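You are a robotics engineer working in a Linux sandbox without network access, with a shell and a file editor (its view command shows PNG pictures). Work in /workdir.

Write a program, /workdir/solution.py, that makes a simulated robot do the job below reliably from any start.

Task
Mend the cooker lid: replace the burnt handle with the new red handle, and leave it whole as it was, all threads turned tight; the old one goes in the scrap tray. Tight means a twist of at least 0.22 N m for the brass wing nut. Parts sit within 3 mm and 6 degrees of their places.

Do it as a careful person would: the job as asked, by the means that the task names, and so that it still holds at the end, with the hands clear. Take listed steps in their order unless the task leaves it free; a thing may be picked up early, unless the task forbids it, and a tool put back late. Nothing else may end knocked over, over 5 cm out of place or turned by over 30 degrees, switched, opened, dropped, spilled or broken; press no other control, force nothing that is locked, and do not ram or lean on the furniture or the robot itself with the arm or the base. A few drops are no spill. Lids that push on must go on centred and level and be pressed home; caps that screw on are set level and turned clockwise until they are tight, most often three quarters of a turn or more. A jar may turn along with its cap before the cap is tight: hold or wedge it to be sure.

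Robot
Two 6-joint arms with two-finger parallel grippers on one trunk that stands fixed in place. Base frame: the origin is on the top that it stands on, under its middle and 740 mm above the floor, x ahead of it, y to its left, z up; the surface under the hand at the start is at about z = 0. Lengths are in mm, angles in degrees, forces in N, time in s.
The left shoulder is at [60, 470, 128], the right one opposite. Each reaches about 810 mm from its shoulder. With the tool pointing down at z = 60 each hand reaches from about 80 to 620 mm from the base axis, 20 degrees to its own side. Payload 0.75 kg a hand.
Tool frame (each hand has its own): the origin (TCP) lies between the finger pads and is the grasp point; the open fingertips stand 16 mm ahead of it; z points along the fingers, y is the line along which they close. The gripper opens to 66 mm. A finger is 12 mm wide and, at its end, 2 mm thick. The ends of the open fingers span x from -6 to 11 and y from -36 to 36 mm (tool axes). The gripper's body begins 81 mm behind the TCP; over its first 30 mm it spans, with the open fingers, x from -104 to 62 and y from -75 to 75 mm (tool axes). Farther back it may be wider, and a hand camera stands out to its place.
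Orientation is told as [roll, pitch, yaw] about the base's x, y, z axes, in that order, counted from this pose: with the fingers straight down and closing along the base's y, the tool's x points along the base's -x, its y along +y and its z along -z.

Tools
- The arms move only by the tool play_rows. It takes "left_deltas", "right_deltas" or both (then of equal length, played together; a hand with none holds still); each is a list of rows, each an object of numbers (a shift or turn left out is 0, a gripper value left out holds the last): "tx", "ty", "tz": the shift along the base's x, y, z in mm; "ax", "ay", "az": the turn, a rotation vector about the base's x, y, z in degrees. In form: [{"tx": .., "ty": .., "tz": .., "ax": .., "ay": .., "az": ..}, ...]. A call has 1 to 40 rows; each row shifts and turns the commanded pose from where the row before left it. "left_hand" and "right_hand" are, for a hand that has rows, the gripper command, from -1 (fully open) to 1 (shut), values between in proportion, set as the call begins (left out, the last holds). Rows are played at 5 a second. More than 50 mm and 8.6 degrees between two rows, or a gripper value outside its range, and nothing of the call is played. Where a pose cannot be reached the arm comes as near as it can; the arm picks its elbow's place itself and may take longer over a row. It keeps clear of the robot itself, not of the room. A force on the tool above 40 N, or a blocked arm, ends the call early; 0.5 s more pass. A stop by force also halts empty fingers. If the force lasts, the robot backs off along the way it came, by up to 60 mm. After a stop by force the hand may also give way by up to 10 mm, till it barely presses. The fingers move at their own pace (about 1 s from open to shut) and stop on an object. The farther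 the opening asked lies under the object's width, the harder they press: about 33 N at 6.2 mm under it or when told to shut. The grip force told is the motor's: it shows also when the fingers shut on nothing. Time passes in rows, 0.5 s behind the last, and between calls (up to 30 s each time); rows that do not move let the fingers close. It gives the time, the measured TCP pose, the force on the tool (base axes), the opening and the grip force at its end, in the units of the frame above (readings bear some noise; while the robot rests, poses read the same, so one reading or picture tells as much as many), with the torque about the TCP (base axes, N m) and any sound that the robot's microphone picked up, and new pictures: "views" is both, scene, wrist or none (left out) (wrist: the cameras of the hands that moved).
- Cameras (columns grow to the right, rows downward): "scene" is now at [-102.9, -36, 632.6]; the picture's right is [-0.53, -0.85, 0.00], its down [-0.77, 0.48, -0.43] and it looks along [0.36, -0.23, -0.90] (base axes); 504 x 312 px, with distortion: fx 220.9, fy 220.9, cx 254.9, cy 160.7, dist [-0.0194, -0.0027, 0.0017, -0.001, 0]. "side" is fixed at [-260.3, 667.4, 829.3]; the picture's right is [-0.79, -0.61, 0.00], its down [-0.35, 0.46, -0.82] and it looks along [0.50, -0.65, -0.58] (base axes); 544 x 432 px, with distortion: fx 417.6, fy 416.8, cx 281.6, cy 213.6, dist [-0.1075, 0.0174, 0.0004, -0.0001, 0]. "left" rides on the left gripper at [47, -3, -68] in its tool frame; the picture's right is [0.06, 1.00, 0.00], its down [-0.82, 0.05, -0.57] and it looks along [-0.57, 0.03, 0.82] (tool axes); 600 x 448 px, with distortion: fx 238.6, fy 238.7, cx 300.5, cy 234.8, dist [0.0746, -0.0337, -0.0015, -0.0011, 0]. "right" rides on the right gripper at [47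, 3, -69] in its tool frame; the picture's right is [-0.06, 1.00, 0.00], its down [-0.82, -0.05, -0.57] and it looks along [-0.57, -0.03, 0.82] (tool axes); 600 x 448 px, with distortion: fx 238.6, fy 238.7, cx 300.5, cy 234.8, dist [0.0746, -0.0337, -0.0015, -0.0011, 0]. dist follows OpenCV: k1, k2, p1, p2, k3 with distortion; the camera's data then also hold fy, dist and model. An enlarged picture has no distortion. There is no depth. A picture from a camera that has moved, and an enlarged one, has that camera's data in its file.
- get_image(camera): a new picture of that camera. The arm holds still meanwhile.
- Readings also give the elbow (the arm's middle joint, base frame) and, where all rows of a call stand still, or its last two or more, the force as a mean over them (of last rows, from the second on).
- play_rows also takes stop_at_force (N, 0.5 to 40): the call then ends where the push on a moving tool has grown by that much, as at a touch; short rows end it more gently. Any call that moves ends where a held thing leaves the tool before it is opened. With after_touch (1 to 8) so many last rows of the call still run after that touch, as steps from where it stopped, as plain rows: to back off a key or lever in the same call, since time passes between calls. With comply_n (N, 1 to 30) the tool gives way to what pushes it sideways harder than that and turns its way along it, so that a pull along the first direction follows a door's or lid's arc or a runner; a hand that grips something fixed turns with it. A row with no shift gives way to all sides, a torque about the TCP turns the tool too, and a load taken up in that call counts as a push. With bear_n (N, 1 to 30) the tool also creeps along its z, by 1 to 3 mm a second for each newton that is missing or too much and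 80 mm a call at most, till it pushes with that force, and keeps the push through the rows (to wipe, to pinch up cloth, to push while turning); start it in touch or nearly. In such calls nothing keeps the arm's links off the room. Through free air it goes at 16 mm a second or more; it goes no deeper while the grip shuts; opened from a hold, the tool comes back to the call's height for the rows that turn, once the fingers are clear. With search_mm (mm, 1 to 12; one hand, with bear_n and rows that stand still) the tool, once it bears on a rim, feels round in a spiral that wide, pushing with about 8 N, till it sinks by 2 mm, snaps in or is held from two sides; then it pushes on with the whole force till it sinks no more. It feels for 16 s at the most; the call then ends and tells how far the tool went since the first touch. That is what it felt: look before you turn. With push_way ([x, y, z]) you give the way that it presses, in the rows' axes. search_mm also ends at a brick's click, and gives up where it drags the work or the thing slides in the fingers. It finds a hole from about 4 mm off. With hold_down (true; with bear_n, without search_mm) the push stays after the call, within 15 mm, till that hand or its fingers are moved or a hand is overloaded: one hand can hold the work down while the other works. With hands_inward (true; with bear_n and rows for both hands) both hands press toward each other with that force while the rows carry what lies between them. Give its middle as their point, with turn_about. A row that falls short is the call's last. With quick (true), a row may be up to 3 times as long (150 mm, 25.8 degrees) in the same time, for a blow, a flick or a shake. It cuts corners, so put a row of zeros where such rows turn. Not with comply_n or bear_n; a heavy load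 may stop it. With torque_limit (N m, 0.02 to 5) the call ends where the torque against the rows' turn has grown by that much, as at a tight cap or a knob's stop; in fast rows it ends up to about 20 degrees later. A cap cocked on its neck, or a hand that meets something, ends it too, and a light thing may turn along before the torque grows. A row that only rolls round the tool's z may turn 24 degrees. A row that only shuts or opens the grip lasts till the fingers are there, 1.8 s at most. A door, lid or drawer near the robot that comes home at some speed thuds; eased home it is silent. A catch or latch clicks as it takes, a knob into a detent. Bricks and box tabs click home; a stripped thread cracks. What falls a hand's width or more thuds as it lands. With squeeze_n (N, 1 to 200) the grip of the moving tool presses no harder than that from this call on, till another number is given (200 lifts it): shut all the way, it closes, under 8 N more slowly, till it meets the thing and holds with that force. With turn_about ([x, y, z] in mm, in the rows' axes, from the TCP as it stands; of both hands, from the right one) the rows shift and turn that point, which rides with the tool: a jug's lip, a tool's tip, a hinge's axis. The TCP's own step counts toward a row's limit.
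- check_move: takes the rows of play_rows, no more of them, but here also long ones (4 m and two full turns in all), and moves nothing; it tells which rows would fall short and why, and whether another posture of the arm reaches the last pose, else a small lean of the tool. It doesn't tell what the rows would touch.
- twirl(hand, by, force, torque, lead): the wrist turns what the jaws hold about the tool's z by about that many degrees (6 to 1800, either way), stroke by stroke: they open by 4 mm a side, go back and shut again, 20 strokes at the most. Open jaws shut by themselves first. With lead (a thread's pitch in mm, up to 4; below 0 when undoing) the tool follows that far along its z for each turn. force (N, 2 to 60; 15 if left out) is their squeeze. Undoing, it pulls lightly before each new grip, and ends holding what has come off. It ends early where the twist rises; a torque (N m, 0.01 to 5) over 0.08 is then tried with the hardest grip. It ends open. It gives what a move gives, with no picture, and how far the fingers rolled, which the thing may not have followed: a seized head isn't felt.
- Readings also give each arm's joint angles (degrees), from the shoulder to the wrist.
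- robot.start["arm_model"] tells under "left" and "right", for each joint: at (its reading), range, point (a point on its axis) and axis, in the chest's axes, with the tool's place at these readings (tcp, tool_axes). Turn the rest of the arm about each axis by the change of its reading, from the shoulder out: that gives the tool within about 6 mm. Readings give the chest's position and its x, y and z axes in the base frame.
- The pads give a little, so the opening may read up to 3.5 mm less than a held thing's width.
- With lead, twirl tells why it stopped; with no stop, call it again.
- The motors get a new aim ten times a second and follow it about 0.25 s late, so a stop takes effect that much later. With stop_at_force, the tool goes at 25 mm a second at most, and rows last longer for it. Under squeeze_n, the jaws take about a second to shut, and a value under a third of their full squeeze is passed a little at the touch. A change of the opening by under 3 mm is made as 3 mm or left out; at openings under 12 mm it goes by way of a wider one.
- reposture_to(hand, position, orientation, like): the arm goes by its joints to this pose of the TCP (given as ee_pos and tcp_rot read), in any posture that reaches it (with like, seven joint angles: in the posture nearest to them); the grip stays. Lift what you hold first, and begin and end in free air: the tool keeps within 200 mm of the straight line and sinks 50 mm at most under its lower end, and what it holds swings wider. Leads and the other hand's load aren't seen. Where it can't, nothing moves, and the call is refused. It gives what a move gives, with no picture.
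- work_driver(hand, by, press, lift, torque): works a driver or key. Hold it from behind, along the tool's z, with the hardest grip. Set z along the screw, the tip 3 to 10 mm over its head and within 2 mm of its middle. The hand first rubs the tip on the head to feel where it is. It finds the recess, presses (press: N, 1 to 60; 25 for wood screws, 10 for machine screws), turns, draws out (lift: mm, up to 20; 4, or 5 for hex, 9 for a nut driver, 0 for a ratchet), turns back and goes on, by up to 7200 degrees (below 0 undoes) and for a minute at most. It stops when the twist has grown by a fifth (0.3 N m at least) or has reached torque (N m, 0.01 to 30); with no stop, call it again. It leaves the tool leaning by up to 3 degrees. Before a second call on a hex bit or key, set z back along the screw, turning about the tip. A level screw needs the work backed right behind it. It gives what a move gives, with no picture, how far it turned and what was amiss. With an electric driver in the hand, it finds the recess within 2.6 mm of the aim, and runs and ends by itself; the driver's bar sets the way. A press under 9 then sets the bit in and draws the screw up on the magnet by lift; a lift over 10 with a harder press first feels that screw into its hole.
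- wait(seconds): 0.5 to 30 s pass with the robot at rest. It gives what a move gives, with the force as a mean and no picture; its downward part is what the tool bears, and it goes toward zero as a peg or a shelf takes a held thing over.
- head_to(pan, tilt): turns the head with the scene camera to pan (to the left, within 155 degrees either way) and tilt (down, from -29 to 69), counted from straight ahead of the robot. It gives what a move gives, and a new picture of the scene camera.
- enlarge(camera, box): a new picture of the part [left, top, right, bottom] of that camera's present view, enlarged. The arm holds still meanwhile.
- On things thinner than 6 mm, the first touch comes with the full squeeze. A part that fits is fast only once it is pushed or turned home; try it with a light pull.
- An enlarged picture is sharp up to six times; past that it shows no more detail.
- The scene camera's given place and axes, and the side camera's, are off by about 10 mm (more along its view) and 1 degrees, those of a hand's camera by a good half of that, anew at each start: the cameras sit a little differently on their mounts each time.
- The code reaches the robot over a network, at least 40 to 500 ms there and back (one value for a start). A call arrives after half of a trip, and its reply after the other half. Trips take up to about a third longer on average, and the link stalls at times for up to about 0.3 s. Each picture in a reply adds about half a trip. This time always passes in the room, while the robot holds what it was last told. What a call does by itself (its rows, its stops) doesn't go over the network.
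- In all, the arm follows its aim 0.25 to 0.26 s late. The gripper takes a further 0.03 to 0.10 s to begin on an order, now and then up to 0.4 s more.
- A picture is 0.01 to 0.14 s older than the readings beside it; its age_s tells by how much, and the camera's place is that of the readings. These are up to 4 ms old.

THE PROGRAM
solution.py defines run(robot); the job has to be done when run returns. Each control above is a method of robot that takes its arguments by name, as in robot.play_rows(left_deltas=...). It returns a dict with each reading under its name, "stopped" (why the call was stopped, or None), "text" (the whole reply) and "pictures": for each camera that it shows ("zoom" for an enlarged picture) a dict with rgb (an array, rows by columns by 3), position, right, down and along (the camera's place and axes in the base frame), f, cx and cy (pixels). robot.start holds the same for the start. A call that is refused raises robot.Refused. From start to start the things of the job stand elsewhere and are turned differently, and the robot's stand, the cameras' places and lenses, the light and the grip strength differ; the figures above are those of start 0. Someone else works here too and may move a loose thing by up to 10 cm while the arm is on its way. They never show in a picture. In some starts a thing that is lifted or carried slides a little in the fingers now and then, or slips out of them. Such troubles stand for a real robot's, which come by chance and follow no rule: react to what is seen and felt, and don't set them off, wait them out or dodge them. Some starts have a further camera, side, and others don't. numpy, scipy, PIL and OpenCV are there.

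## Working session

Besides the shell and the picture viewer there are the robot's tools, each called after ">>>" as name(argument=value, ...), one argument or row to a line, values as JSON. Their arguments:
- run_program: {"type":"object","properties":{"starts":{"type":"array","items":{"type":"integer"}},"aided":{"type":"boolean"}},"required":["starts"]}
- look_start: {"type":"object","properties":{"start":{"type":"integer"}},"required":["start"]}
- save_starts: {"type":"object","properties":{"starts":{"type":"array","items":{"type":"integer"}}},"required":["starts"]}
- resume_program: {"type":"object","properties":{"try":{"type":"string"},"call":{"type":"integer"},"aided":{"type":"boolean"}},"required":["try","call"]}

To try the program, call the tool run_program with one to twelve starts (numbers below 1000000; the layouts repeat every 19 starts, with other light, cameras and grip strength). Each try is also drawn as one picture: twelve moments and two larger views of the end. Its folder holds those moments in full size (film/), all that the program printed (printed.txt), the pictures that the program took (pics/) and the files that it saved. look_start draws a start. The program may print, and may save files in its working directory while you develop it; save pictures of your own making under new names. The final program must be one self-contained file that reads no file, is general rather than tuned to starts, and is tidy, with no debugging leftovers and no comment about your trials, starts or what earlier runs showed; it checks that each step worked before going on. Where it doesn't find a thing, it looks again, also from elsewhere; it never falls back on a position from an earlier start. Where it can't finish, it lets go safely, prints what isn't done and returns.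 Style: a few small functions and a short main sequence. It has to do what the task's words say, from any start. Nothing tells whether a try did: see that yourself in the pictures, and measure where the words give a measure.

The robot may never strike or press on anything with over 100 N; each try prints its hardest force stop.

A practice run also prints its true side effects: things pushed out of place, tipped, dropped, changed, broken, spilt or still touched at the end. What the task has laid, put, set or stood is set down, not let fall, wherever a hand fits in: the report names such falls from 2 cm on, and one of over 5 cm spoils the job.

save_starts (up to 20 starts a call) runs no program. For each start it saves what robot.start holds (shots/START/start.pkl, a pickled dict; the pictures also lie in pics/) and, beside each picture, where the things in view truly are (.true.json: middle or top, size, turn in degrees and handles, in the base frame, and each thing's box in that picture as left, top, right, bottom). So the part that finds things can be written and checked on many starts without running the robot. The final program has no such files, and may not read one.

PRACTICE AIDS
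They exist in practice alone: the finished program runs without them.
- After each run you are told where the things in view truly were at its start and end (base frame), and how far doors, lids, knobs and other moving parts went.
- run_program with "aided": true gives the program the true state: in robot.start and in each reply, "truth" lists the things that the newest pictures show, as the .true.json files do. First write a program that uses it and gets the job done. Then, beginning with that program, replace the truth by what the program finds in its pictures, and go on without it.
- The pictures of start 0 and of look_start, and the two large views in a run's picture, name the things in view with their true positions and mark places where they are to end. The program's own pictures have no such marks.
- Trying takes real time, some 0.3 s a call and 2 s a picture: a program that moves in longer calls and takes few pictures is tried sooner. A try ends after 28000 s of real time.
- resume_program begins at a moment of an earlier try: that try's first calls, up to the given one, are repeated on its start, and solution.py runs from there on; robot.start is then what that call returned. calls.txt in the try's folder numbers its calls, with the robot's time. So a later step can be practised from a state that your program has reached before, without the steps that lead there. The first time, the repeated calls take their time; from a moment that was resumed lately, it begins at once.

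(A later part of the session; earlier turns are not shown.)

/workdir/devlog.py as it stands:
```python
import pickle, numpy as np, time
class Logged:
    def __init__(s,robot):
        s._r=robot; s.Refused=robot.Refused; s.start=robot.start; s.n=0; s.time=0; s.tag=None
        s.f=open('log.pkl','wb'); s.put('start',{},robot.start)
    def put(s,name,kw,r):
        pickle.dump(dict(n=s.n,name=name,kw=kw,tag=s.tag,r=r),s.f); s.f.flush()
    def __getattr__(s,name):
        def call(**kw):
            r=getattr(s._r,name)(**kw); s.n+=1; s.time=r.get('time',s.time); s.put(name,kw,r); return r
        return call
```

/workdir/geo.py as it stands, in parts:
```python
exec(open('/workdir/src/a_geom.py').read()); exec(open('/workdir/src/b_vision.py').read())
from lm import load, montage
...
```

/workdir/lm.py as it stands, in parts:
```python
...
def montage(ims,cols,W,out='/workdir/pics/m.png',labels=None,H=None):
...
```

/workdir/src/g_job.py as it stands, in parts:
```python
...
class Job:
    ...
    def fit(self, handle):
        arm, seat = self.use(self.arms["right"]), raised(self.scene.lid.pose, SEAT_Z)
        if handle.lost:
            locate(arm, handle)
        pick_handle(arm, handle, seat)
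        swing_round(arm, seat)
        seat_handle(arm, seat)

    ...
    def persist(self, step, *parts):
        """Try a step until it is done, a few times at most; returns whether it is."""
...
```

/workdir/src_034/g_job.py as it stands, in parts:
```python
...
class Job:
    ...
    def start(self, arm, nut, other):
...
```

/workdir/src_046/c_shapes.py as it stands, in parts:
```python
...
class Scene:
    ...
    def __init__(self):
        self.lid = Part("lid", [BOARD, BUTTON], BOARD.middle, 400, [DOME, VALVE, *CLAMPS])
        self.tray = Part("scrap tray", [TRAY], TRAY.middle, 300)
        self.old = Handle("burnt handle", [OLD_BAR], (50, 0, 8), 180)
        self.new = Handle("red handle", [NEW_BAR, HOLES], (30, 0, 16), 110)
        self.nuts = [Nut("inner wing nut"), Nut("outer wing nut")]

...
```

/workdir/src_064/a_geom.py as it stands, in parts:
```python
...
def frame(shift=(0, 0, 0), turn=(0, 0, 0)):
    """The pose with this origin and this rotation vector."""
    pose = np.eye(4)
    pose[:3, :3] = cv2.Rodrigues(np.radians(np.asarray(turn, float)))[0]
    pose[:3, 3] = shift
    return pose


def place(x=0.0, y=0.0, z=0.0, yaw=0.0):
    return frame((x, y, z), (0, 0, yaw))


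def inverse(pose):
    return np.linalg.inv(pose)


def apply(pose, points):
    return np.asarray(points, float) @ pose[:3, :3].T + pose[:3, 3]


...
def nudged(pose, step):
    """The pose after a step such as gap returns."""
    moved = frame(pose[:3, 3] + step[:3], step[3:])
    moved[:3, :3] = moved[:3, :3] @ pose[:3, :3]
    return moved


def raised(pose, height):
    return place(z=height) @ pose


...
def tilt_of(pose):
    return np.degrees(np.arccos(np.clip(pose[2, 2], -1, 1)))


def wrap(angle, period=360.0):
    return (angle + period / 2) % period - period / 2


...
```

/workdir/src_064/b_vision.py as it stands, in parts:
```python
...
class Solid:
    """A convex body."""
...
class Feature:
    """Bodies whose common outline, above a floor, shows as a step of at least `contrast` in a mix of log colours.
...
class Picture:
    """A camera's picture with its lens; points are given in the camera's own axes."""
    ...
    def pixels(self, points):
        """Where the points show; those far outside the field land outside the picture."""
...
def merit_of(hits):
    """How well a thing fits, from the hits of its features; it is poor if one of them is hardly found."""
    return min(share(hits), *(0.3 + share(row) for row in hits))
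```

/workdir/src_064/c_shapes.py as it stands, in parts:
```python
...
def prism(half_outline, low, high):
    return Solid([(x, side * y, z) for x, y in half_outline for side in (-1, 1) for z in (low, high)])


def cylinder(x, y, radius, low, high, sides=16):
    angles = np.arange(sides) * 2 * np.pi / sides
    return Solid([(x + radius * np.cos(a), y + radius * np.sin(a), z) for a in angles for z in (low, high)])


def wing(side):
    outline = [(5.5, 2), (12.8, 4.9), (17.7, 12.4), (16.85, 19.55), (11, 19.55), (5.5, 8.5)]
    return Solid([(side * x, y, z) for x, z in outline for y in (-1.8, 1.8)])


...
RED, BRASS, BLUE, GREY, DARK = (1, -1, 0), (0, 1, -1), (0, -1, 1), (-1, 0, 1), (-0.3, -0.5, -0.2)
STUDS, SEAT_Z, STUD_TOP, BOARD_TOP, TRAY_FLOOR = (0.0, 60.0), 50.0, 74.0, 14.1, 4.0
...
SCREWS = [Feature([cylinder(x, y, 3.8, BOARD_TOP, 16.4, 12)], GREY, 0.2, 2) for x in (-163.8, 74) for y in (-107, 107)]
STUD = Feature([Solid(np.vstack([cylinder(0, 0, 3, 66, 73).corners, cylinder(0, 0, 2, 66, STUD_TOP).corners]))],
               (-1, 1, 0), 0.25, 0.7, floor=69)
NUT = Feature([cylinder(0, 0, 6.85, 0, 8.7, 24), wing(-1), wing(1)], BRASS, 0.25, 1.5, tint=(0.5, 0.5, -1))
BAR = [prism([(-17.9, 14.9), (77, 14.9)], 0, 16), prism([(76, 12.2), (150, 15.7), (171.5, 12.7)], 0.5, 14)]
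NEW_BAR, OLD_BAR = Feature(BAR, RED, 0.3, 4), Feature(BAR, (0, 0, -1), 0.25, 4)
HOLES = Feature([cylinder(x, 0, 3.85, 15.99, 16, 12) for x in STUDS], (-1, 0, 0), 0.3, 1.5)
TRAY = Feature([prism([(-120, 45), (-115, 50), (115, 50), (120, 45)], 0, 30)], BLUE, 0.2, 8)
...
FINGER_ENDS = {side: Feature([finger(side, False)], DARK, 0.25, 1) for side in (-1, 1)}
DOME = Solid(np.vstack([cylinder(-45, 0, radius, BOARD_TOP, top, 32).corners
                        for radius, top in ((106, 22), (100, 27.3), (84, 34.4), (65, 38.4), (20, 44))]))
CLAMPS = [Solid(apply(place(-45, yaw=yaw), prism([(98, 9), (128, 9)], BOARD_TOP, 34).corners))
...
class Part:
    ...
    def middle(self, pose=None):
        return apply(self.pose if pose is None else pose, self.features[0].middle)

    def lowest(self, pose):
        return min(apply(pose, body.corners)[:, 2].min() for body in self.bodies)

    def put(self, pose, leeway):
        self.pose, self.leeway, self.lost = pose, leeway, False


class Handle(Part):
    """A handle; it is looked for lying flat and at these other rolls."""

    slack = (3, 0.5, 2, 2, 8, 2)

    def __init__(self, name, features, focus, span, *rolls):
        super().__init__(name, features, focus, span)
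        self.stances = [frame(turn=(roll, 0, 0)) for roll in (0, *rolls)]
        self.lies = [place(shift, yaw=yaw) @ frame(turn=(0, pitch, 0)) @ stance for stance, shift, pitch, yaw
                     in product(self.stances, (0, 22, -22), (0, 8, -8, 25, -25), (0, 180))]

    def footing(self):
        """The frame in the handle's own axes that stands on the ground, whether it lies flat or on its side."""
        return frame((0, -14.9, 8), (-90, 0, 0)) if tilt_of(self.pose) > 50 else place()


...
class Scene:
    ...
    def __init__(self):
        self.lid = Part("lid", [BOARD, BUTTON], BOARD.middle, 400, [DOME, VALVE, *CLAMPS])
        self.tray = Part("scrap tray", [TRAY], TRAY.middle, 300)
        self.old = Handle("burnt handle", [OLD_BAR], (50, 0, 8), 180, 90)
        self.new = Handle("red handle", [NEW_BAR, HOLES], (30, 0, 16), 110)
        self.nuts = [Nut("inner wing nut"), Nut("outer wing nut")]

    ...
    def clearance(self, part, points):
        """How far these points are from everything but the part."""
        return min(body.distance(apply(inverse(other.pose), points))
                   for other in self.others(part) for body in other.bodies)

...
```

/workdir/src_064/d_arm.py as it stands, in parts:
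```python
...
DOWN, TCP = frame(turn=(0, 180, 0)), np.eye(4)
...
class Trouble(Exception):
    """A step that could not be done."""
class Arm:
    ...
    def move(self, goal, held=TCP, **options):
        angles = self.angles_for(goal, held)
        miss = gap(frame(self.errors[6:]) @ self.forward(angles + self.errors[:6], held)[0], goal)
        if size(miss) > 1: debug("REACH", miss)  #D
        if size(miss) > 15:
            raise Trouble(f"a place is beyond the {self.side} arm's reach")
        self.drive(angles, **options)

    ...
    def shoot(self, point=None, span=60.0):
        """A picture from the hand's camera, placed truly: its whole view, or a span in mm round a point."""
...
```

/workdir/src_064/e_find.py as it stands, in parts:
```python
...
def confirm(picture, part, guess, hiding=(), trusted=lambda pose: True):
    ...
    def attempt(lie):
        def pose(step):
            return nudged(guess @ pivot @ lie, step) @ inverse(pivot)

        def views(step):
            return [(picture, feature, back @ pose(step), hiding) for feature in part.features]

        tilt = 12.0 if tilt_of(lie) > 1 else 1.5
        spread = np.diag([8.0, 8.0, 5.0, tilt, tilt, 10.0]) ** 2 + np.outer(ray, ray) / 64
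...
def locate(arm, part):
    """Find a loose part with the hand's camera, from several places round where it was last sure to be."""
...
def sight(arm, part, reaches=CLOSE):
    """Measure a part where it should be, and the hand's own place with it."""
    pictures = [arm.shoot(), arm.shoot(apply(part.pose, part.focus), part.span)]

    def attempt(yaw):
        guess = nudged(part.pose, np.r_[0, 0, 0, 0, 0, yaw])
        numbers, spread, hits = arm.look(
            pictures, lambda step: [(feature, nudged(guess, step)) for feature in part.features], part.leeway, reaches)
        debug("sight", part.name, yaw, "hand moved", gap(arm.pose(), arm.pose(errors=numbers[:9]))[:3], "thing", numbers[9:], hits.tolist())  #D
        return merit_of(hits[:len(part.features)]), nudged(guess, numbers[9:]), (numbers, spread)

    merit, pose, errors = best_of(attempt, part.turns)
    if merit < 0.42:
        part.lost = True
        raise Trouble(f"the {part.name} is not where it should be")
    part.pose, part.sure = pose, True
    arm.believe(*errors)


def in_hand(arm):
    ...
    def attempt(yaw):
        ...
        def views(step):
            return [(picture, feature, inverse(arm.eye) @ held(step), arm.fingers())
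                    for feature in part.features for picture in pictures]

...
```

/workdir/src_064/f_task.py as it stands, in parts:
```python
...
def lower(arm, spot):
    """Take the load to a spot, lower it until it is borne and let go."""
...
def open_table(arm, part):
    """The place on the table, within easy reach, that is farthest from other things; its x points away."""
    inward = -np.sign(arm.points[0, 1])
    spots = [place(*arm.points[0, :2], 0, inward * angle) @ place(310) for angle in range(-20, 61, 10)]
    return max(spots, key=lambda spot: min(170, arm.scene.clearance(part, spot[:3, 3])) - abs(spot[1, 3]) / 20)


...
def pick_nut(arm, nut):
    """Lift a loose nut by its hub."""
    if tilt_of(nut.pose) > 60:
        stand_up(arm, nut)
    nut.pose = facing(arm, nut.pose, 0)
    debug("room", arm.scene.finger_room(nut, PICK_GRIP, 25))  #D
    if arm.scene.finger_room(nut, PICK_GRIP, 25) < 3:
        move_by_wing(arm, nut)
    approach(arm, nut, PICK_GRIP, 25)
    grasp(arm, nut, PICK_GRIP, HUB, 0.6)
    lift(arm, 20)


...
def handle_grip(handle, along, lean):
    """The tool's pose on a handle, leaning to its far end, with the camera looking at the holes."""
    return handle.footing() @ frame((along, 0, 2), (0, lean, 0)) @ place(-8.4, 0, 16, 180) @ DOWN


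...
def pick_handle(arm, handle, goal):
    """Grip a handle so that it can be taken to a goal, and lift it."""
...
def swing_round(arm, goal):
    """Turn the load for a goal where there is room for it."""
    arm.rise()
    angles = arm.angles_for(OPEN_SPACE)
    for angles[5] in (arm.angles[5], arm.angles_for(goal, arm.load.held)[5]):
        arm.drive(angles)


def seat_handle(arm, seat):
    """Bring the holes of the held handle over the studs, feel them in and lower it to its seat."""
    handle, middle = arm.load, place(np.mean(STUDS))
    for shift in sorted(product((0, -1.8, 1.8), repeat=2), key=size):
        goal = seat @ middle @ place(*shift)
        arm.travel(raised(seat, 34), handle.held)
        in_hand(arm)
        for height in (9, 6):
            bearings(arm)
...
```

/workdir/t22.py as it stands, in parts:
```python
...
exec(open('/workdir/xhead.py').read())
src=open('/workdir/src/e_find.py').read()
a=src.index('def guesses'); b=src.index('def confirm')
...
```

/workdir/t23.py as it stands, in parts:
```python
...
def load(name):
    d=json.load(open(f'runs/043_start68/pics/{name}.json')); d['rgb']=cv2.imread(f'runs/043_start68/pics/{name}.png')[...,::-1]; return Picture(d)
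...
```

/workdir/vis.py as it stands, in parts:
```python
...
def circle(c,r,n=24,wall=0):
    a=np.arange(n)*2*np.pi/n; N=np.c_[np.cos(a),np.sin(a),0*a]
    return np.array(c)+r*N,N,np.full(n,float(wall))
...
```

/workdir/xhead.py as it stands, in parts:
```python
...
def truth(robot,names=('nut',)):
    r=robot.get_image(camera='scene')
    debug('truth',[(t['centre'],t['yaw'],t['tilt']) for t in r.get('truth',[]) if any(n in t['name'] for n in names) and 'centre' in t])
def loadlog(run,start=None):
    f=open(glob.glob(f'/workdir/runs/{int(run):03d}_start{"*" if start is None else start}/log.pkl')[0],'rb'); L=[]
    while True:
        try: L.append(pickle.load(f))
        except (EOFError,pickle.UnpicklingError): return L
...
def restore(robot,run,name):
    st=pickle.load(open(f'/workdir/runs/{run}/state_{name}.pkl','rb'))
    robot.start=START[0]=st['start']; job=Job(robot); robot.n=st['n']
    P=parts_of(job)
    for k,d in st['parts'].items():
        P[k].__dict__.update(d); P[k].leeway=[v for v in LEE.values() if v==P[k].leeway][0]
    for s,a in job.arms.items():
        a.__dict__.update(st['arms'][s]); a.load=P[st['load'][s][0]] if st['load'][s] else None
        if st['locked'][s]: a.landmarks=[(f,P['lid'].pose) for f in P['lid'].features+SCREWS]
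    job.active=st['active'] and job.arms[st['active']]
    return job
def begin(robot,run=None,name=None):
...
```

View /workdir/pics/m.png

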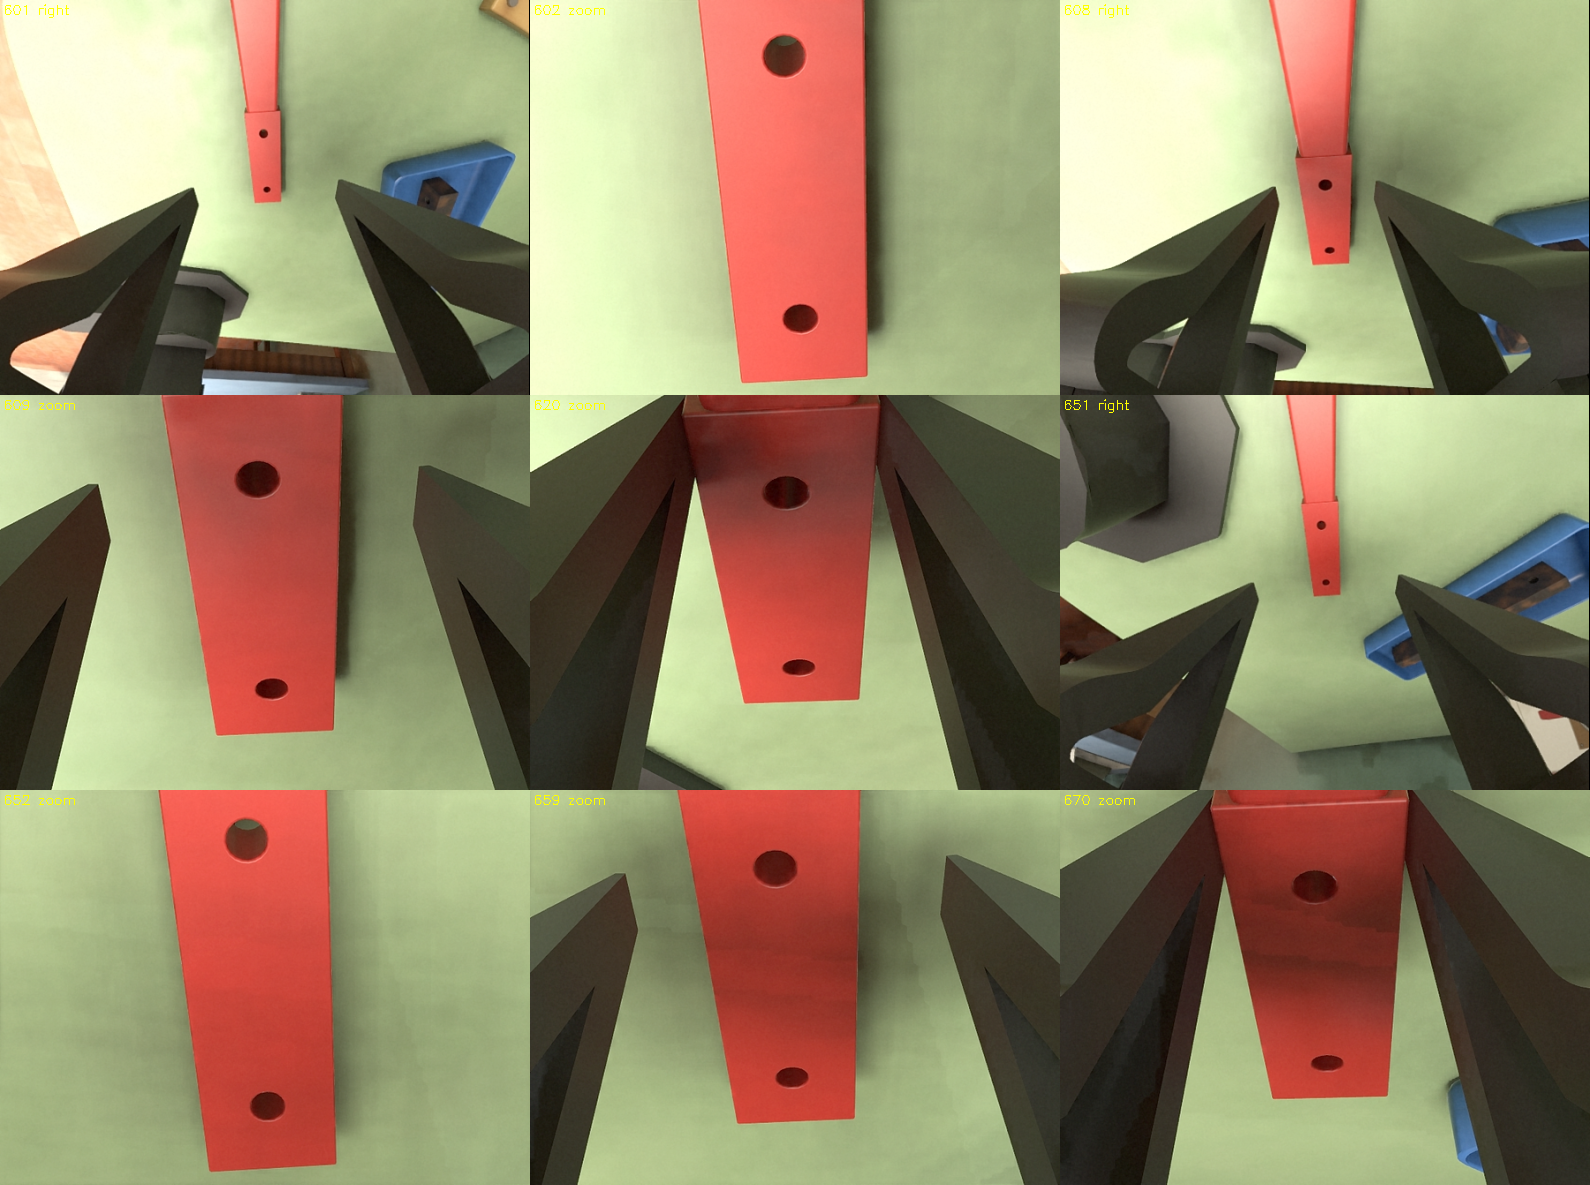

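```bash
cd /workdir; python3 -c "
import json
for t in json.load(open('shots/86/pics/000_scene.true.json'))['things']: print(t)
" | cut -c1-300
python3 - <<'E'
import re
def sub(f,a,b,n=1):
    s=open(f).read(); assert s.count(a)==n,(f,a,s.count(a)); open(f,'w').write(s.replace(a,b))
c='src/c_shapes.py'; e='src/e_find.py'; t='src/f_task.py'; g='src/g_job.py'
sub(c,'''    def put(self, pose, leeway):''','''    def shown(self, pose):
        """The features that show from above at a pose; all but the first lie on the top."""
        return self.features[:1] if on_side(pose) else self.features

    def put(self, pose, leeway):''')
sub(c,'''    """A handle; it is looked for lying flat and at these other rolls."""

    slack = (3, 0.5, 2, 2, 8, 2)

    def __init__(self, name, features, focus, span, *rolls):
        super().__init__(name, features, focus, span)
        self.stances = [frame(turn=(roll, 0, 0)) for roll in (0, *rolls)]
        self.lies = [place(shift, yaw=yaw) @ frame(turn=(0, pitch, 0)) @ stance for stance, shift, pitch, yaw
                     in product(self.stances, (0, 22, -22), (0, 8, -8, 25, -25), (0, 180))]
''','''    """A handle; its two faces are alike, and so are its two sides."""

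    stances, slack = [place(), frame(turn=(90, 0, 0))], (3, 0.5, 2, 2, 8, 2)
    lies = [place(shift, yaw=yaw) @ frame(turn=(0, pitch, 0)) @ stance
            for stance, shift, pitch, yaw in product(stances, (0, 22, -22), (0, 8, -8, 25, -25), (0, 180))]
''')
sub(c,'if tilt_of(self.pose) > 50 else place()','if on_side(self.pose) else place()')
sub(c,'(50, 0, 8), 180, 90)','(50, 0, 8), 180)')
sub('src/a_geom.py','''def wrap(angle''','''def on_side(pose):
    return tilt_of(pose) > 55


def wrap(angle''')
sub(e,'for feature in part.features]\n\n        tilt','for feature in part.shown(lie)]\n\n        tilt')
sub(e,'''    pictures = [arm.shoot(), arm.shoot(apply(part.pose, part.focus), part.span)]
''','''    pictures, features = [arm.shoot(), arm.shoot(apply(part.pose, part.focus), part.span)], part.shown(part.pose)
''')
sub(e,'for feature in part.features], part.leeway, reaches)','for feature in features], part.leeway, reaches)')
sub(e,'merit_of(hits[:len(part.features)])','merit_of(hits[:len(features)])')
sub(e,'for feature in part.features for picture in pictures]','for feature in part.shown(part.pose) for picture in pictures]')
sub(t,'if tilt_of(nut.pose) > 60:','if on_side(nut.pose):')
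sub(t,'''    return handle.footing() @ frame((along, 0, 2), (0, lean, 0)) @ place(-8.4, 0, 16, 180) @ DOWN
''','''    tips = frame((along, 0, 13 if on_side(handle.pose) else 2), (0, lean, 0))
    return handle.footing() @ tips @ place(-8.4, 0, 16, 180) @ DOWN
''')
sub(t,'''def seat_handle(arm, seat):''','''def lay_flat(arm, handle):
    """Take a handle that lies on its side to the open table, and there tip it over until it falls flat."""
    ways = [open_table(arm, handle) @ frame(turn=(roll, 0, 0)) for roll in (42, -42)]
    tipped = max(ways, key=lambda way: arm.scene.clearance(handle, apply(way, (0, 0, 150)) * (1, 1, 0.2)))
    tipped = tipped @ place(NEW_BAR.middle[0], yaw=180) @ inverse(handle.footing())
    pick_handle(arm, handle, tipped)
    swing_round(arm, tipped)
    lower(arm, raised(tipped, -handle.lowest(tipped)))
    arm.move(arm.pose() @ place(z=-40), pace=10)
    locate(arm, handle)
    if on_side(handle.pose):
        raise Trouble(f"the {handle.name} does not lie flat")


def seat_handle(arm, seat):''')
sub(g,'''        pick_handle(arm, handle, seat)
''','''        if on_side(handle.pose):
            lay_flat(arm, handle)
        pick_handle(arm, handle, seat)
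''')
E
grep -n KEPT runs/066_start86/dbg.txt
cat > t30.py <<'E'
exec(open('/workdir/xhead.py').read())
# fit handle models to logged pictures
def bar(kind):
    if kind==0: return BAR
    out=[(76,12.2),(150,15.7),(171.5,12.7)]
    c=kind
    return [BAR[0],Solid(np.vstack([prism(out,c,16-c).corners,prism([(x-(c if x>160 else 0),y-c) for x,y in out],0,16).corners]))]
def test(pics,pose,holes,mix=RED,con=0.3):
    for kind in (0,1.5,2,3):
        F=Feature(bar(kind),mix,con,4); piv=frame(F.middle)
        def views(step): return [(p,f,inverse(p.pose)@nudged(pose@piv,step)@inverse(piv),()) for p in pics for f in [F]+holes]
        step,_,hits=fit(np.zeros(6),np.diag([12,12,12,5,5,6.])**2,views,(12,12,8,6,4,2,1,0.7,0.7))
        print(kind,step,hits.tolist())
L={e['n']:e for e in loadlog(66,86)}
P=lambda n: Picture(list(L[n]['r']['pictures'].values())[0])
side=place(188,-218,0,123)@place(-77)@inverse(frame((0,-14.9,8),(-90,0,0)))
test([P(n) for n in (506,507,508,509)],side,[])
test([P(n) for n in (516,517,518,519)],side,[])
L={e['n']:e for e in loadlog(48,40)}
for ns in ((596,597),(601,602),(608,609)): test([P(n) for n in ns if 'pictures' in L[n]['r'] and L[n]['r']['pictures']],place(107,-116,0,109)@place(-77),[HOLES])
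E
python3 t30.py
```

```text
{'name': 'red handle', 'centre': [153.0, -161.0, 8.0], 'size': [190.0, 32.0, 16.0], 'yaw': 110.0, 'tilt': 0, 'foot_top_z': [0.0, 16.0], 'box': [229, 124, 276, 172]}
{'name': 'brass wing nut', 'centre': [300.0, 75.0, 76.0], 'size': [36.0, 14.0, 20.0], 'yaw': -90.0, 'tilt': 0, 'foot_top_z': [66.0, 86.0], 'box': [147, 128, 160, 136]}
{'name': 'brass wing nut', 'centre': [300.0, 15.0, 76.0], 'size': [36.0, 14.0, 20.0], 'yaw': -90.0, 'tilt': 0, 'foot_top_z': [66.0, 86.0], 'box': [168, 119, 180, 128]}
{'name': 'burnt handle', 'centre': [300.0, -2.0, 58.0], 'size': [190.0, 32.0, 16.0], 'yaw': -90.0, 'tilt': 0, 'foot_top_z': [50.0, 66.0], 'box': [150, 108, 213, 143]}
{'name': 'scrap', 'top': [359.0, -256.0, 4.0], 'size': [234.0, 94.0], 'yaw': -86.0}
{'name': 'scrap tray', 'centre': [359.0, -256.0, 15.0], 'size': [240.0, 100.0, 30.0], 'yaw': -86.0, 'tilt': 0, 'foot_top_z': [0.0, 30.0], 'box': [211, 62, 285, 115]}
{'name': 'leaflet', 'centre': [538.0, 41.0, 133.0], 'size': [420.0, 193.0, 265.0], 'yaw': -90.0, 'tilt': 0, 'foot_top_z': [0.0, 265.0], 'box': [15, -7, 216, 133]}
3:#499 KEPT a call 499 t 841.8
0 [ 5.95  9.94 -1.5   2.71  4.29  1.79] [[98, 109], [29, 46], [12, 26], [21, 28]]
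1.5 [ 4.39 13.44 -9.3  -1.03 -2.32  1.83] [[99, 99], [40, 40], [23, 26], [27, 28]]
2 [ 4.35 13.46 -8.99 -0.89 -2.16  1.83] [[98, 98], [40, 40], [23, 26], [28, 28]]
3 [ 4.45 13.52 -8.53 -0.35 -2.4   1.85] [[98, 101], [40, 40], [27, 27], [28, 28]]
0 [ 5.26 11.15 -6.76  1.82 -2.27  1.93] [[69, 82], [38, 38], [21, 26], [12, 23]]
1.5 [ 4.67 11.81 -9.8  -0.93 -2.94  1.85] [[80, 80], [37, 37], [21, 24], [24, 24]]
2 [ 4.74 11.72 -9.53 -0.68 -2.83  1.85] [[80, 80], [37, 37], [23, 24], [24, 24]]
3 [ 4.81 11.59 -8.95 -0.29 -2.52  1.86] [[80, 80], [38, 38], [24, 24], [24, 24]]
0 [ 2.25  2.72  1.31  0.18 -0.38 -1.18] [[68, 109], [4, 48], [58, 100], [4, 48]]
1.5 [ 2.33  2.71  1.    0.07 -0.85 -1.18] [[67, 109], [4, 48], [58, 100], [4, 48]]
2 [ 2.13  2.71  1.55  0.04  0.34 -1.17] [[66, 108], [4, 48], [57, 99], [4, 48]]
3 [ 3.02  2.76 -0.36  1.13 -4.15 -1.17] [[79, 112], [4, 48], [61, 104], [4, 48]]
0 [-3.31  8.56 -2.37  1.64  0.27 -1.17] [[92, 93], [48, 48], [52, 52], [38, 48]]
1.5 [-3.29  8.56 -2.41  1.65  0.19 -1.18] [[92, 93], [48, 48], [52, 52], [38, 48]]
2 [-3.31  8.56 -2.37  1.64  0.27 -1.17] [[92, 93], [48, 48], [52, 52], [38, 48]]
3 [-3.35  8.59 -2.27  1.62  0.48 -1.16] [[92, 93], [48, 48], [52, 52], [38, 48]]
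0 [-3.5   5.56 -2.94  1.64 -0.26 -1.23] [[87, 87], [48, 48], [56, 56], [36, 48]]
1.5 [-3.48  5.54 -2.98  1.63 -0.29 -1.24] [[87, 87], [48, 48], [56, 56], [36, 48]]
2 [-3.5   5.56 -2.94  1.64 -0.26 -1.23] [[87, 87], [48, 48], [56, 56], [36, 48]]
3 [-3.54  5.64 -2.77  1.69 -0.18 -1.21] [[88, 88], [48, 48], [56, 56], [36, 48]]
```

```bash
cd /workdir; python3 - <<'E'
def sub(f,a,b,n=1):
    s=open(f).read(); assert s.count(a)==n,(f,a,s.count(a)); open(f,'w').write(s.replace(a,b))
c='src/c_shapes.py'
sub(c,'''def wing(side):''','''def joined(*solids):
    return Solid(np.vstack([solid.corners for solid in solids]))


def wing(side):''')
sub(c,'''STUD = Feature([Solid(np.vstack([cylinder(0, 0, 3, 66, 73).corners, cylinder(0, 0, 2, 66, STUD_TOP).corners]))],
               (-1, 1, 0), 0.25, 0.7, floor=69)''','''STUD = Feature([joined(cylinder(0, 0, 3, 66, 73), cylinder(0, 0, 2, 66, STUD_TOP))], (-1, 1, 0), 0.25, 0.7, floor=69)''')
sub(c,'''BAR = [prism([(-17.9, 14.9), (77, 14.9)], 0, 16), prism([(76, 12.2), (150, 15.7), (171.5, 12.7)], 0.5, 14)]''',
'''BAR = [prism([(-17.9, 14.9), (77, 14.9)], 0, 16),
       joined(prism([(76, 12.2), (150, 15.7), (171.5, 12.7)], 2, 14),
              prism([(76, 10.2), (150, 13.7), (169.5, 10.7)], 0, 16))]''')
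sub(c,'''DOME = Solid(np.vstack([cylinder(-45, 0, radius, BOARD_TOP, top, 32).corners
                        for radius, top in ((106, 22), (100, 27.3), (84, 34.4), (65, 38.4), (20, 44))]))''',
'''DOME = joined(*(cylinder(-45, 0, radius, BOARD_TOP, top, 32)
                for radius, top in ((106, 22), (100, 27.3), (84, 34.4), (65, 38.4), (20, 44))))''')
E
cat > solution.py <<'E'
exec(open('/workdir/xhead.py').read())
def run(robot):
    job=begin(robot,'066_start86','a'); robot=job.robot
    new=job.scene.new
    ok=job.persist(job.fit,new); truth(robot,('handle',)); print(ok)
E
python3 -c "exec(open('/workdir/xhead.py').read()); print(len(Handle.lies))"
```

```text
60
```

>>> resume_program(
  try="066_start86",
  call=499,
  aided=true,
)

```text
start 86: the program ran to its end; ended at 1342 s after 370 calls; force stops 0; side effects: none; picture: runs/067_start86/film.png
truly, at the start (base frame, mm): red handle middle [153.0, -161.0, 8.0], turned 110.0 degrees; brass wing nut middle [300.0, 75.0, 76.0], turned -90.0 degrees; brass wing nut middle [300.0, 15.0, 76.0], turned -90.0 degrees; burnt handle middle [300.0, -2.0, 58.0], turned -90.0 degrees; scrap top [359.0, -256.0, 4.0], turned -86.0 degrees; scrap tray middle [359.0, -256.0, 15.0], turned -86.0 degrees; leaflet middle [538.0, 41.0, 133.0], turned -90.0 degrees
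truly, at the end (base frame, mm): red handle middle [188.0, -218.0, 16.0], turned 123.0 degrees; brass wing nut middle [378.0, 235.0, 24.0], turned -34.0 degrees; brass wing nut middle [221.0, 237.0, 24.0], turned 34.0 degrees; burnt handle middle [357.0, -257.0, 12.0], turned -86.0 degrees; scrap top [359.0, -256.0, 4.0], turned -86.0 degrees; scrap tray middle [359.0, -256.0, 15.0], turned -86.0 degrees; leaflet middle [538.0, 41.0, 133.0], turned -90.0 degrees
Trouble: the right hand's camera does not find the red handle.
Trouble: the right hand's camera does not find the red handle.
Trouble: the right hand's camera does not find the red handle.
Trouble: the right hand's camera does not find the red handle.
Trouble: the right hand's camera does not find the red handle.
Trouble: the right hand's camera does not find the red handle.
Trouble: the right hand's camera does not find the red handle.
Trouble: the right hand's camera does not find the red handle.
False
```

```bash
cd /workdir; cut -c1-150 runs/067_start86/dbg.txt | head -50
```

```text
#506 view (-20, 0)
#507 locate red handle 0.18 True [ 198.03 -214.06    8.81] -59.0 0.23
#508 locate red handle 0.22 True [ 182.79 -206.31   47.07] 119.15 27.04
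#514 view (-120, 0)
#515 locate red handle 0.31 True [ 194.49 -213.11    4.19] 123.94 31.74
#516 locate red handle 0.31 True [ 193.66 -213.55    6.19] 123.34 32.63
#522 view (-40, -120)
#523 locate red handle 0.1 True [ 184.6  -207.21    4.36] -63.9 0.07
#524 locate red handle 0.14 True [ 183.84 -219.66   11.36] -55.92 6.08
#530 view (-40, 120)
#531 locate red handle 0.0 False [ 213.57 -197.63  -55.65] 123.25 0.09
#532 locate red handle 0.19 True [ 179.7  -224.85   28.95] 123.05 0.04
#538 view (60, 0)
#538 TROUBLE the right hand's camera does not find the red handle
#539 truth [([188.0, -218.0, 16.0], 123.0, 90), ([378.0, 235.0, 24.0], -34.0, 0), ([221.0, 237.0, 24.0], 34.0, 0), ([357.0, -257.0, 12.0], -86.0, 0), 
#547 lock on hand moved [ 0.47  0.17  0.36 -0.08  0.06 -0.03] 18 (0, 0) [[69, 83], [18, 18], [4, 14], [0, 14], [0, 0], [14, 14]]
#553 view (-20, 0)
#554 locate red handle 0.11 True [ 196.11 -223.14   24.93] -58.67 14.8
#555 locate red handle 0.21 True [ 182.2  -207.15   51.5 ] 118.8 27.75
#561 view (-120, 0)
#562 locate red handle 0.31 True [ 194.85 -213.46    3.38] 124.32 31.32
#563 locate red handle 0.31 True [ 193.63 -214.2     6.29] 123.38 32.67
#569 view (-40, -120)
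#570 locate red handle 0.05 True [ 178.99 -199.6    -3.85] 117.61 0.1
#571 locate red handle 0.11 True [ 172.04 -207.39   47.82] -58.83 26.39
#577 view (-40, 120)
#578 locate red handle 0.0 False [ 213.48 -197.94  -54.49] 123.26 0.08
#579 locate red handle 0.09 True [ 181.28 -226.24   52.28] 120.87 6.45
#585 view (60, 0)
#585 TROUBLE the right hand's camera does not find the red handle
#586 truth [([188.0, -218.0, 16.0], 123.0, 90), ([378.0, 235.0, 24.0], -34.0, 0), ([221.0, 237.0, 24.0], 34.0, 0), ([357.0, -257.0, 12.0], -86.0, 0), 
#594 lock on hand moved [-0.03  0.07 -0.12  0.02  0.    0.05] 18 (0, 0) [[69, 84], [18, 18], [7, 14], [0, 14], [0, 0], [14, 14]]
#600 view (-20, 0)
#601 locate red handle 0.13 True [ 198.85 -222.74   28.73] -55.68 17.66
#602 locate red handle 0.22 True [ 197.18 -220.88   36.52] 125.34 0.1
#608 view (-120, 0)
#609 locate red handle 0.31 True [ 193.86 -213.45    4.1 ] 123.91 31.93
#610 locate red handle 0.32 True [ 188.96 -215.62   14.31] 123.54 35.58
#616 view (-40, -120)
#617 locate red handle 0.17 True [ 183.89 -195.52   -5.61] -56.57 0.25
#618 locate red handle 0.11 True [ 183.57 -219.79   17.06] -56.39 5.8
#624 view (-40, 120)
#625 locate red handle 0.0 False [ 213.67 -198.23  -54.86] 123.29 0.04
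#626 locate red handle 0.11 True [ 174.35 -231.44   44.16] 121.66 2.95
#632 view (60, 0)
#632 TROUBLE the right hand's camera does not find the red handle
#633 truth [([188.0, -218.0, 16.0], 123.0, 90), ([378.0, 235.0, 24.0], -34.0, 0), ([221.0, 237.0, 24.0], 34.0, 0), ([357.0, -257.0, 12.0], -86.0, 0), 
#641 lock on hand moved [ 0.21 -0.    0.01  0.05 -0.02 -0.05] 18 (0, 0) [[70, 84], [18, 18], [5, 14], [1, 14], [0, 0], [14, 14]]
#647 view (-20, 0)
#648 locate red handle 0.0 False [ 213.95 -207.29 -114.65] 123.45 0.98
```

```bash
cd /workdir; python3 -c "
import pickle; st=pickle.load(open('runs/066_start86/state_a.pkl','rb')); print(len(st['parts']['new']['lies']))"
sed -i "s/        P\[k\].__dict__.update(d);/        d.pop('lies',None); P[k].__dict__.update(d);/" xhead.py; grep -n "d.pop" xhead.py
cat > solution.py <<'E'
exec(open('/workdir/xhead.py').read())
ATTEMPTS=3
def run(robot):
    job=begin(robot,'066_start86','a'); robot=job.robot
    new=job.scene.new
    ok=job.persist(job.fit,new); truth(robot,('handle',)); print(ok)
E
```

```text
30
57:        d.pop('lies',None); P[k].__dict__.update(d); P[k].leeway=[v for v in LEE.values() if v==P[k].leeway][0]
```

>>> resume_program(
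  try="066_start86",
  call=499,
  aided=true,
)

```text
start 86: the program ran to its end; ended at 1018 s after 127 calls; force stops 0; side effects: none; picture: runs/068_start86/film.png
truly, at the start (base frame, mm): red handle middle [153.0, -161.0, 8.0], turned 110.0 degrees; brass wing nut middle [300.0, 75.0, 76.0], turned -90.0 degrees; brass wing nut middle [300.0, 15.0, 76.0], turned -90.0 degrees; burnt handle middle [300.0, -2.0, 58.0], turned -90.0 degrees; scrap top [359.0, -256.0, 4.0], turned -86.0 degrees; scrap tray middle [359.0, -256.0, 15.0], turned -86.0 degrees; leaflet middle [538.0, 41.0, 133.0], turned -90.0 degrees
truly, at the end (base frame, mm): red handle middle [301.0, -3.0, 58.0], turned -90.0 degrees; brass wing nut middle [378.0, 235.0, 24.0], turned -34.0 degrees; brass wing nut middle [221.0, 237.0, 24.0], turned 34.0 degrees; burnt handle middle [357.0, -257.0, 12.0], turned -86.0 degrees; scrap top [359.0, -256.0, 4.0], turned -86.0 degrees; leaflet middle [538.0, 41.0, 133.0], turned -90.0 degrees; scrap tray middle [359.0, -256.0, 15.0], turned -86.0 degrees
True
```

```bash
cd /workdir; cut -c1-190 runs/068_start86/dbg.txt | head -70
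```

```text
#506 view (-20, 0)
#507 locate red handle 0.98 True [ 191.21 -215.72   14.58] -57.09 102.3
#507 grip (75, 0) 0.0
#512 sight red handle 0 hand moved [ 0.34  0.42 -0.24] thing [-0.7  -1.42 -0.05 -4.28  4.35 -0.53] [[123, 136], [49, 49], [0, 0], [4, 14], [0, 0], [14, 14], [14, 14]]
#519 sight red handle 0 hand moved [ 0.2  -0.25  0.54] thing [-1.63  1.83 -1.88  1.04  1.97  0.14] [[108, 121], [0, 0], [0, 0], [0, 0], [0, 0], [0, 0], [0, 0]]
#520 settled 1 [-0.81 -0.7  -1.13 -0.1   0.19  0.05]
#524 sight red handle 0 hand moved [ 0.04  0.5  -0.49] thing [ 0.06 -1.55  1.29  1.28  7.15 -0.06] [[104, 115], [0, 0], [0, 0], [0, 0], [0, 0], [0, 0], [0, 0]]
#526 settled 2 [-0.1   0.7   0.21  0.4   0.17  0.17]
#527 gripped red handle 10.92 width 15.2 [ 0.09 -0.58 -0.11 -0.31 -0.11 -0.07]
#531 in hand red handle 0 15.2 [ 2.11  0.42 -0.3  -0.15 -0.85  0.08] [[45, 70], [38, 46]]
#541 in hand red handle 0 15.2 [ 0.51 -0.    2.3  -0.18 -0.91  0.25] [[45, 71], [38, 48]]
#543 bearings: hand moved [0. 0. 0. 0. 0. 0.] 4 (0, 0) [[0, 0], [0, 0], [0, 0], [0, 0], [0, 0], [0, 0]]
#545 sank 1.78 0.5
#546 sank 1.5 1.5
#547 sank 2.3 1.2
#548 sank 2.57 -0.3
#549 sank 0.89 1.8
#550 sank 1.07 4.6
#559 view (-20, 0)
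#560 locate red handle 0.89 True [ 348.76 -580.91    8.44] -19.6 0.41
#560 grip (75, 0) 0.0
#565 sight red handle 0 hand moved [-0.11 -0.51 -0.5 ] thing [-0.59  0.08  0.    0.   -0.    0.15] [[143, 143], [82, 96], [0, 0], [0, 0], [0, 0], [0, 0], [0, 0], [0, 0]]
#572 sight red handle 0 hand moved [-0.37  0.45  0.42] thing [-0.59  0.12 -0.    0.   -0.   -0.06] [[136, 138], [85, 96], [0, 0], [0, 0], [0, 0], [0, 0], [0, 0], [0, 0]]
#572 settled 0 [-0.61  0.83 -1.96  0.31  0.53  0.1 ]
#576 sight red handle 0 hand moved [ 0.1  -0.2  -0.41] thing [ 0.09 -0.37  0.    0.    0.    0.07] [[137, 138], [84, 96], [0, 0], [0, 0], [0, 0], [0, 0], [0, 0], [0, 0]]
#577 settled 1 [ 0.57 -0.04 -1.15  0.18 -0.43  0.2 ]
#578 gripped red handle 0.0 width 29.2 [-0.55 -0.14  1.26 -0.07  0.41 -0.  ]
#582 in hand red handle 0 29.2 [-2.84  0.21 -0.02  0.1   0.    0.08] [[76, 79], [54, 56], [48, 48], [36, 48]]
#592 in hand red handle 0 29.2 [ 0.06 -0.02  4.41  0.06 -1.18  0.04] [[70, 70], [49, 49], [47, 48], [41, 48]]
#594 bearings: hand moved [-0.68 -0.13  1.26  0.32  0.07 -0.18] 4 (0, 0) [[41, 52], [15, 15], [0, 0], [0, 0], [14, 14], [14, 14]]
#598 settled 4 [ 0.07 -0.12 -1.11 -1.62 -0.27 -0.07]
#600 bearings: hand moved [ 0.03 -0.01  0.16  0.04  0.   -0.03] 4 (0, 0) [[44, 51], [18, 18], [0, 0], [0, 0], [14, 14], [14, 14]]
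#606 settled 6 [-0.38  0.17  0.1  -1.35 -0.36  0.07]
#607 sank 1.28 0.1
#608 sank 4.07 0.0
#609 sank 0.3 0.4
#610 sank 3.77 -2.0
#613 in hand red handle 0 29.2 [-0.05 -0.02  0.07 -0.07 -0.02  0.01] [[70, 70], [49, 49], [48, 48], [43, 48]]
#613 holes [ 0.88 -0.16 17.82 60.88 -0.25 17.45]
#614 lowered [-0.69  0.48 13.16 -0.05 -0.01 -0.09] 0.6
#615 lowered [ 0.22 -0.42  4.46 -0.05 -0.01 -0.24] 0.2
#616 sank 2.08 -0.2
#617 sank 0.12 0.6
#618 sank 1.5 0.1
#619 sank 1.27 1.2
#620 sank 0.0 6.5
#624 sight red handle 0 hand moved [ 0.27  0.1  -0.25] thing [ 0.25  0.24  0.84  0.77 -0.28  0.07] [[134, 136], [36, 96], [40, 59], [26, 36], [5, 8], [3, 4], [14, 14], [11, 14]]
#624 seated [ 0.3  -0.35 -0.17  0.31 -0.1  -0.07]
#626 truth [([301.0, -3.0, 58.0], -90.0, 0), ([357.0, -257.0, 12.0], -86.0, 0)]
```

View /workdir/runs/068_start86/film.png

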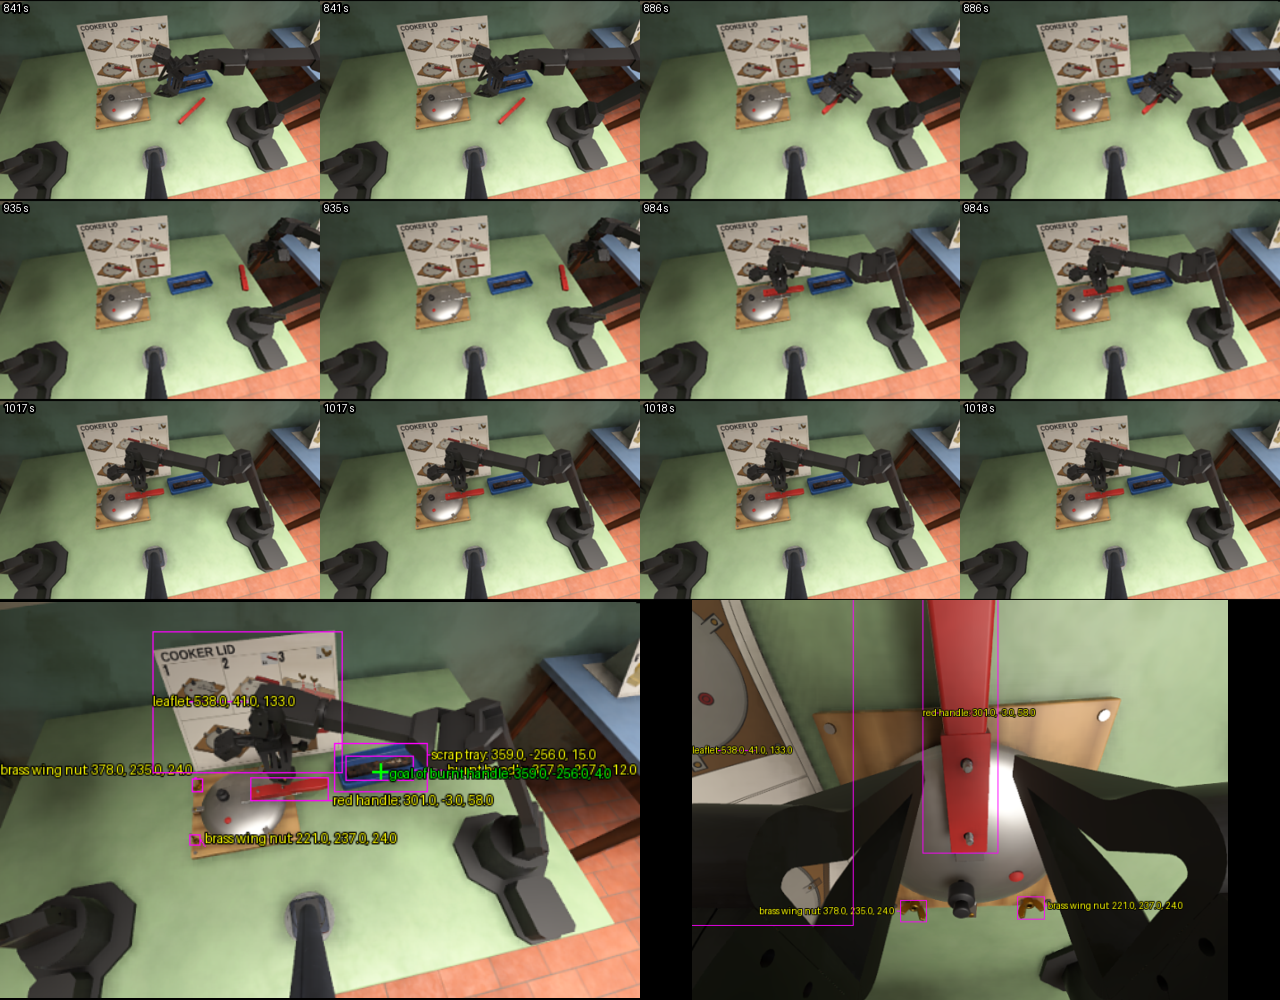

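```bash
cd /workdir; ls runs | sed 's/_start.*//' | sort | uniq -c | awk '$1>5' | tr '\n' ' '; echo; for r in 037 038 039 040 041 042 043 044 045 049 050 064; do for d in runs/${r}_start*; do [ -s $d/printed.txt ] && grep -q -E "Trouble|Not done" $d/printed.txt && { echo "$d: $(grep -E 'Trouble|Not done' $d/printed.txt | sed 's/Trouble: the //' | sort | uniq -c | tr -s ' ' | tr '\n' ';' | cut -c1-260)"; }; done; done 2>/dev/null; ls shots | tr '\n' ' '
```

```text
      6 016      12 031      12 034      12 041      12 043      12 049      12 064 
runs/037_start40:  2 inner wing nut is not where it should be.; 5 left hand does not get to its place.; 1 left hand's camera does not find the inner wing nut.;
runs/038_start40:  6 Trouble: something is in the way of the left hand.;
runs/041_start48:  1 outer wing nut is not where it should be.;
runs/041_start51:  1 inner wing nut is not where it should be.;
runs/041_start54:  1 burnt handle has slipped out of the fingers.;
runs/041_start56:  1 inner wing nut is not where it should be.; 1 red handle has slipped out of the fingers.; 1 red handle is not in the hand as it should be.;
runs/041_start57:  1 burnt handle has slipped out of the fingers.;
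runs/042_start40:  1 fingers miss the outer wing nut.; 1 outer wing nut bound above its seat and is off again.;
runs/043_start58:  1 outer wing nut is not where it should be.;
runs/043_start68:  1 burnt handle has slipped out of the fingers.;
runs/043_start69:  1 inner wing nut is not where it should be.;
runs/044_start49:  1 raise Trouble(f"the {side} arm was stopped ({self.stopped})"); 1 <run_path>.right arm was stopped (stopped in row 3 (right hand): the force on the tool passed its limit at 50 N (the readings are from after the stop); the commanded pose is now the measured o
runs/045_start49:  1 raise Trouble(f"a place is beyond the {self.side} arm's reach"); 1 <run_path>.Trouble: a place is beyond the right arm's reach;
runs/049_start70:  1 left arm was stopped (stopped in row 3 (left hand): the held thing left the tool; the commanded pose is now the measured one).; 1 left arm was stopped (stopped in row 7 (left hand): the force on the tool passed its limit at 40 N (the readings are from after
runs/049_start72:  1 fingers miss the inner wing nut.;
runs/049_start73:  2 red handle has slipped out of the fingers.;
runs/049_start77:  1 inner wing nut has slipped out of the fingers.;
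runs/049_start79:  1 outer wing nut is not where it should be.;
runs/064_start86:  1 Not done: fit the red handle; screw the inner nut tight; screw the outer nut tight.; 1 red handle has slipped out of the fingers.; 7 right hand's camera does not find the red handle.;
runs/064_start87:  1 red handle is not where it should be.;
runs/064_start89:  1 red handle is not where it should be.;
runs/064_start92:  4 fingers miss the inner wing nut.; 1 inner wing nut is not in the hand as it should be.; 1 right arm was stopped (stopped in row 29 (right hand): the arm was blocked; the commanded pose is now the measured one).;
0 1 10 11 12 13 14 15 16 17 18 2 3 4 5 6 7 8 86 9 92 
```

```bash
cd /workdir; cat > t31.py <<'E'
exec(open('/workdir/xhead.py').read())
ims=[];lab=[]
for s in range(19):
    st=pickle.load(open(f'shots/{s}/start.pkl','rb'))
    if 'side' not in st['pictures']: continue
    p=Picture(st['pictures']['side']); im=np.ascontiguousarray((255*(p.rgb/255)**0.7).astype(np.uint8))
    for side in (-1,1):
        for ang in range(-20,61,10):
            spot=place(60,side*470,0,-side*ang)@place(310)
            for x,y in p.pixels(apply(inverse(p.pose)@spot,[(0,0,0),(95,0,0)])): cv2.circle(im,(int(x),int(y)),2,(255,0,255),-1)
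    ims.append(im); lab.append(str(s))
montage(ims[:12],4,400,labels=lab[:12]); print(lab)
E
python3 t31.py; grep -n . runs/064_start92/printed.txt | cut -c1-200; head -5 runs/064_start92/calls.txt; ls runs/064_start92 runs/064_start92/pics | head -20
```

```text
['0', '1', '2', '3', '4', '5', '6', '7', '8', '9', '10', '11', '12', '13', '14', '15', '16', '17', '18']
1:Trouble: the fingers miss the inner wing nut.
2:Trouble: the fingers miss the inner wing nut.
3:Trouble: the fingers miss the inner wing nut.
4:Trouble: the fingers miss the inner wing nut.
5:Trouble: the right arm was stopped (stopped in row 29 (right hand): the arm was blocked; the commanded pose is now the measured one).
6:Trouble: the inner wing nut is not in the hand as it should be.
1 0.8 s reposture_to
2 2.6 s reposture_to
3 3.4 s reposture_to
4 5.8 s reposture_to
5 7.0 s head_to
runs/064_start92:
calls.txt
film
film.png
pics
printed.txt
solution.py

runs/064_start92/pics:
000_left.json
000_left.png
000_right.json
000_right.png
000_scene.json
000_scene.png
000_side.json
000_side.png
006_scene.json
006_scene.png
007_zoom.json
```

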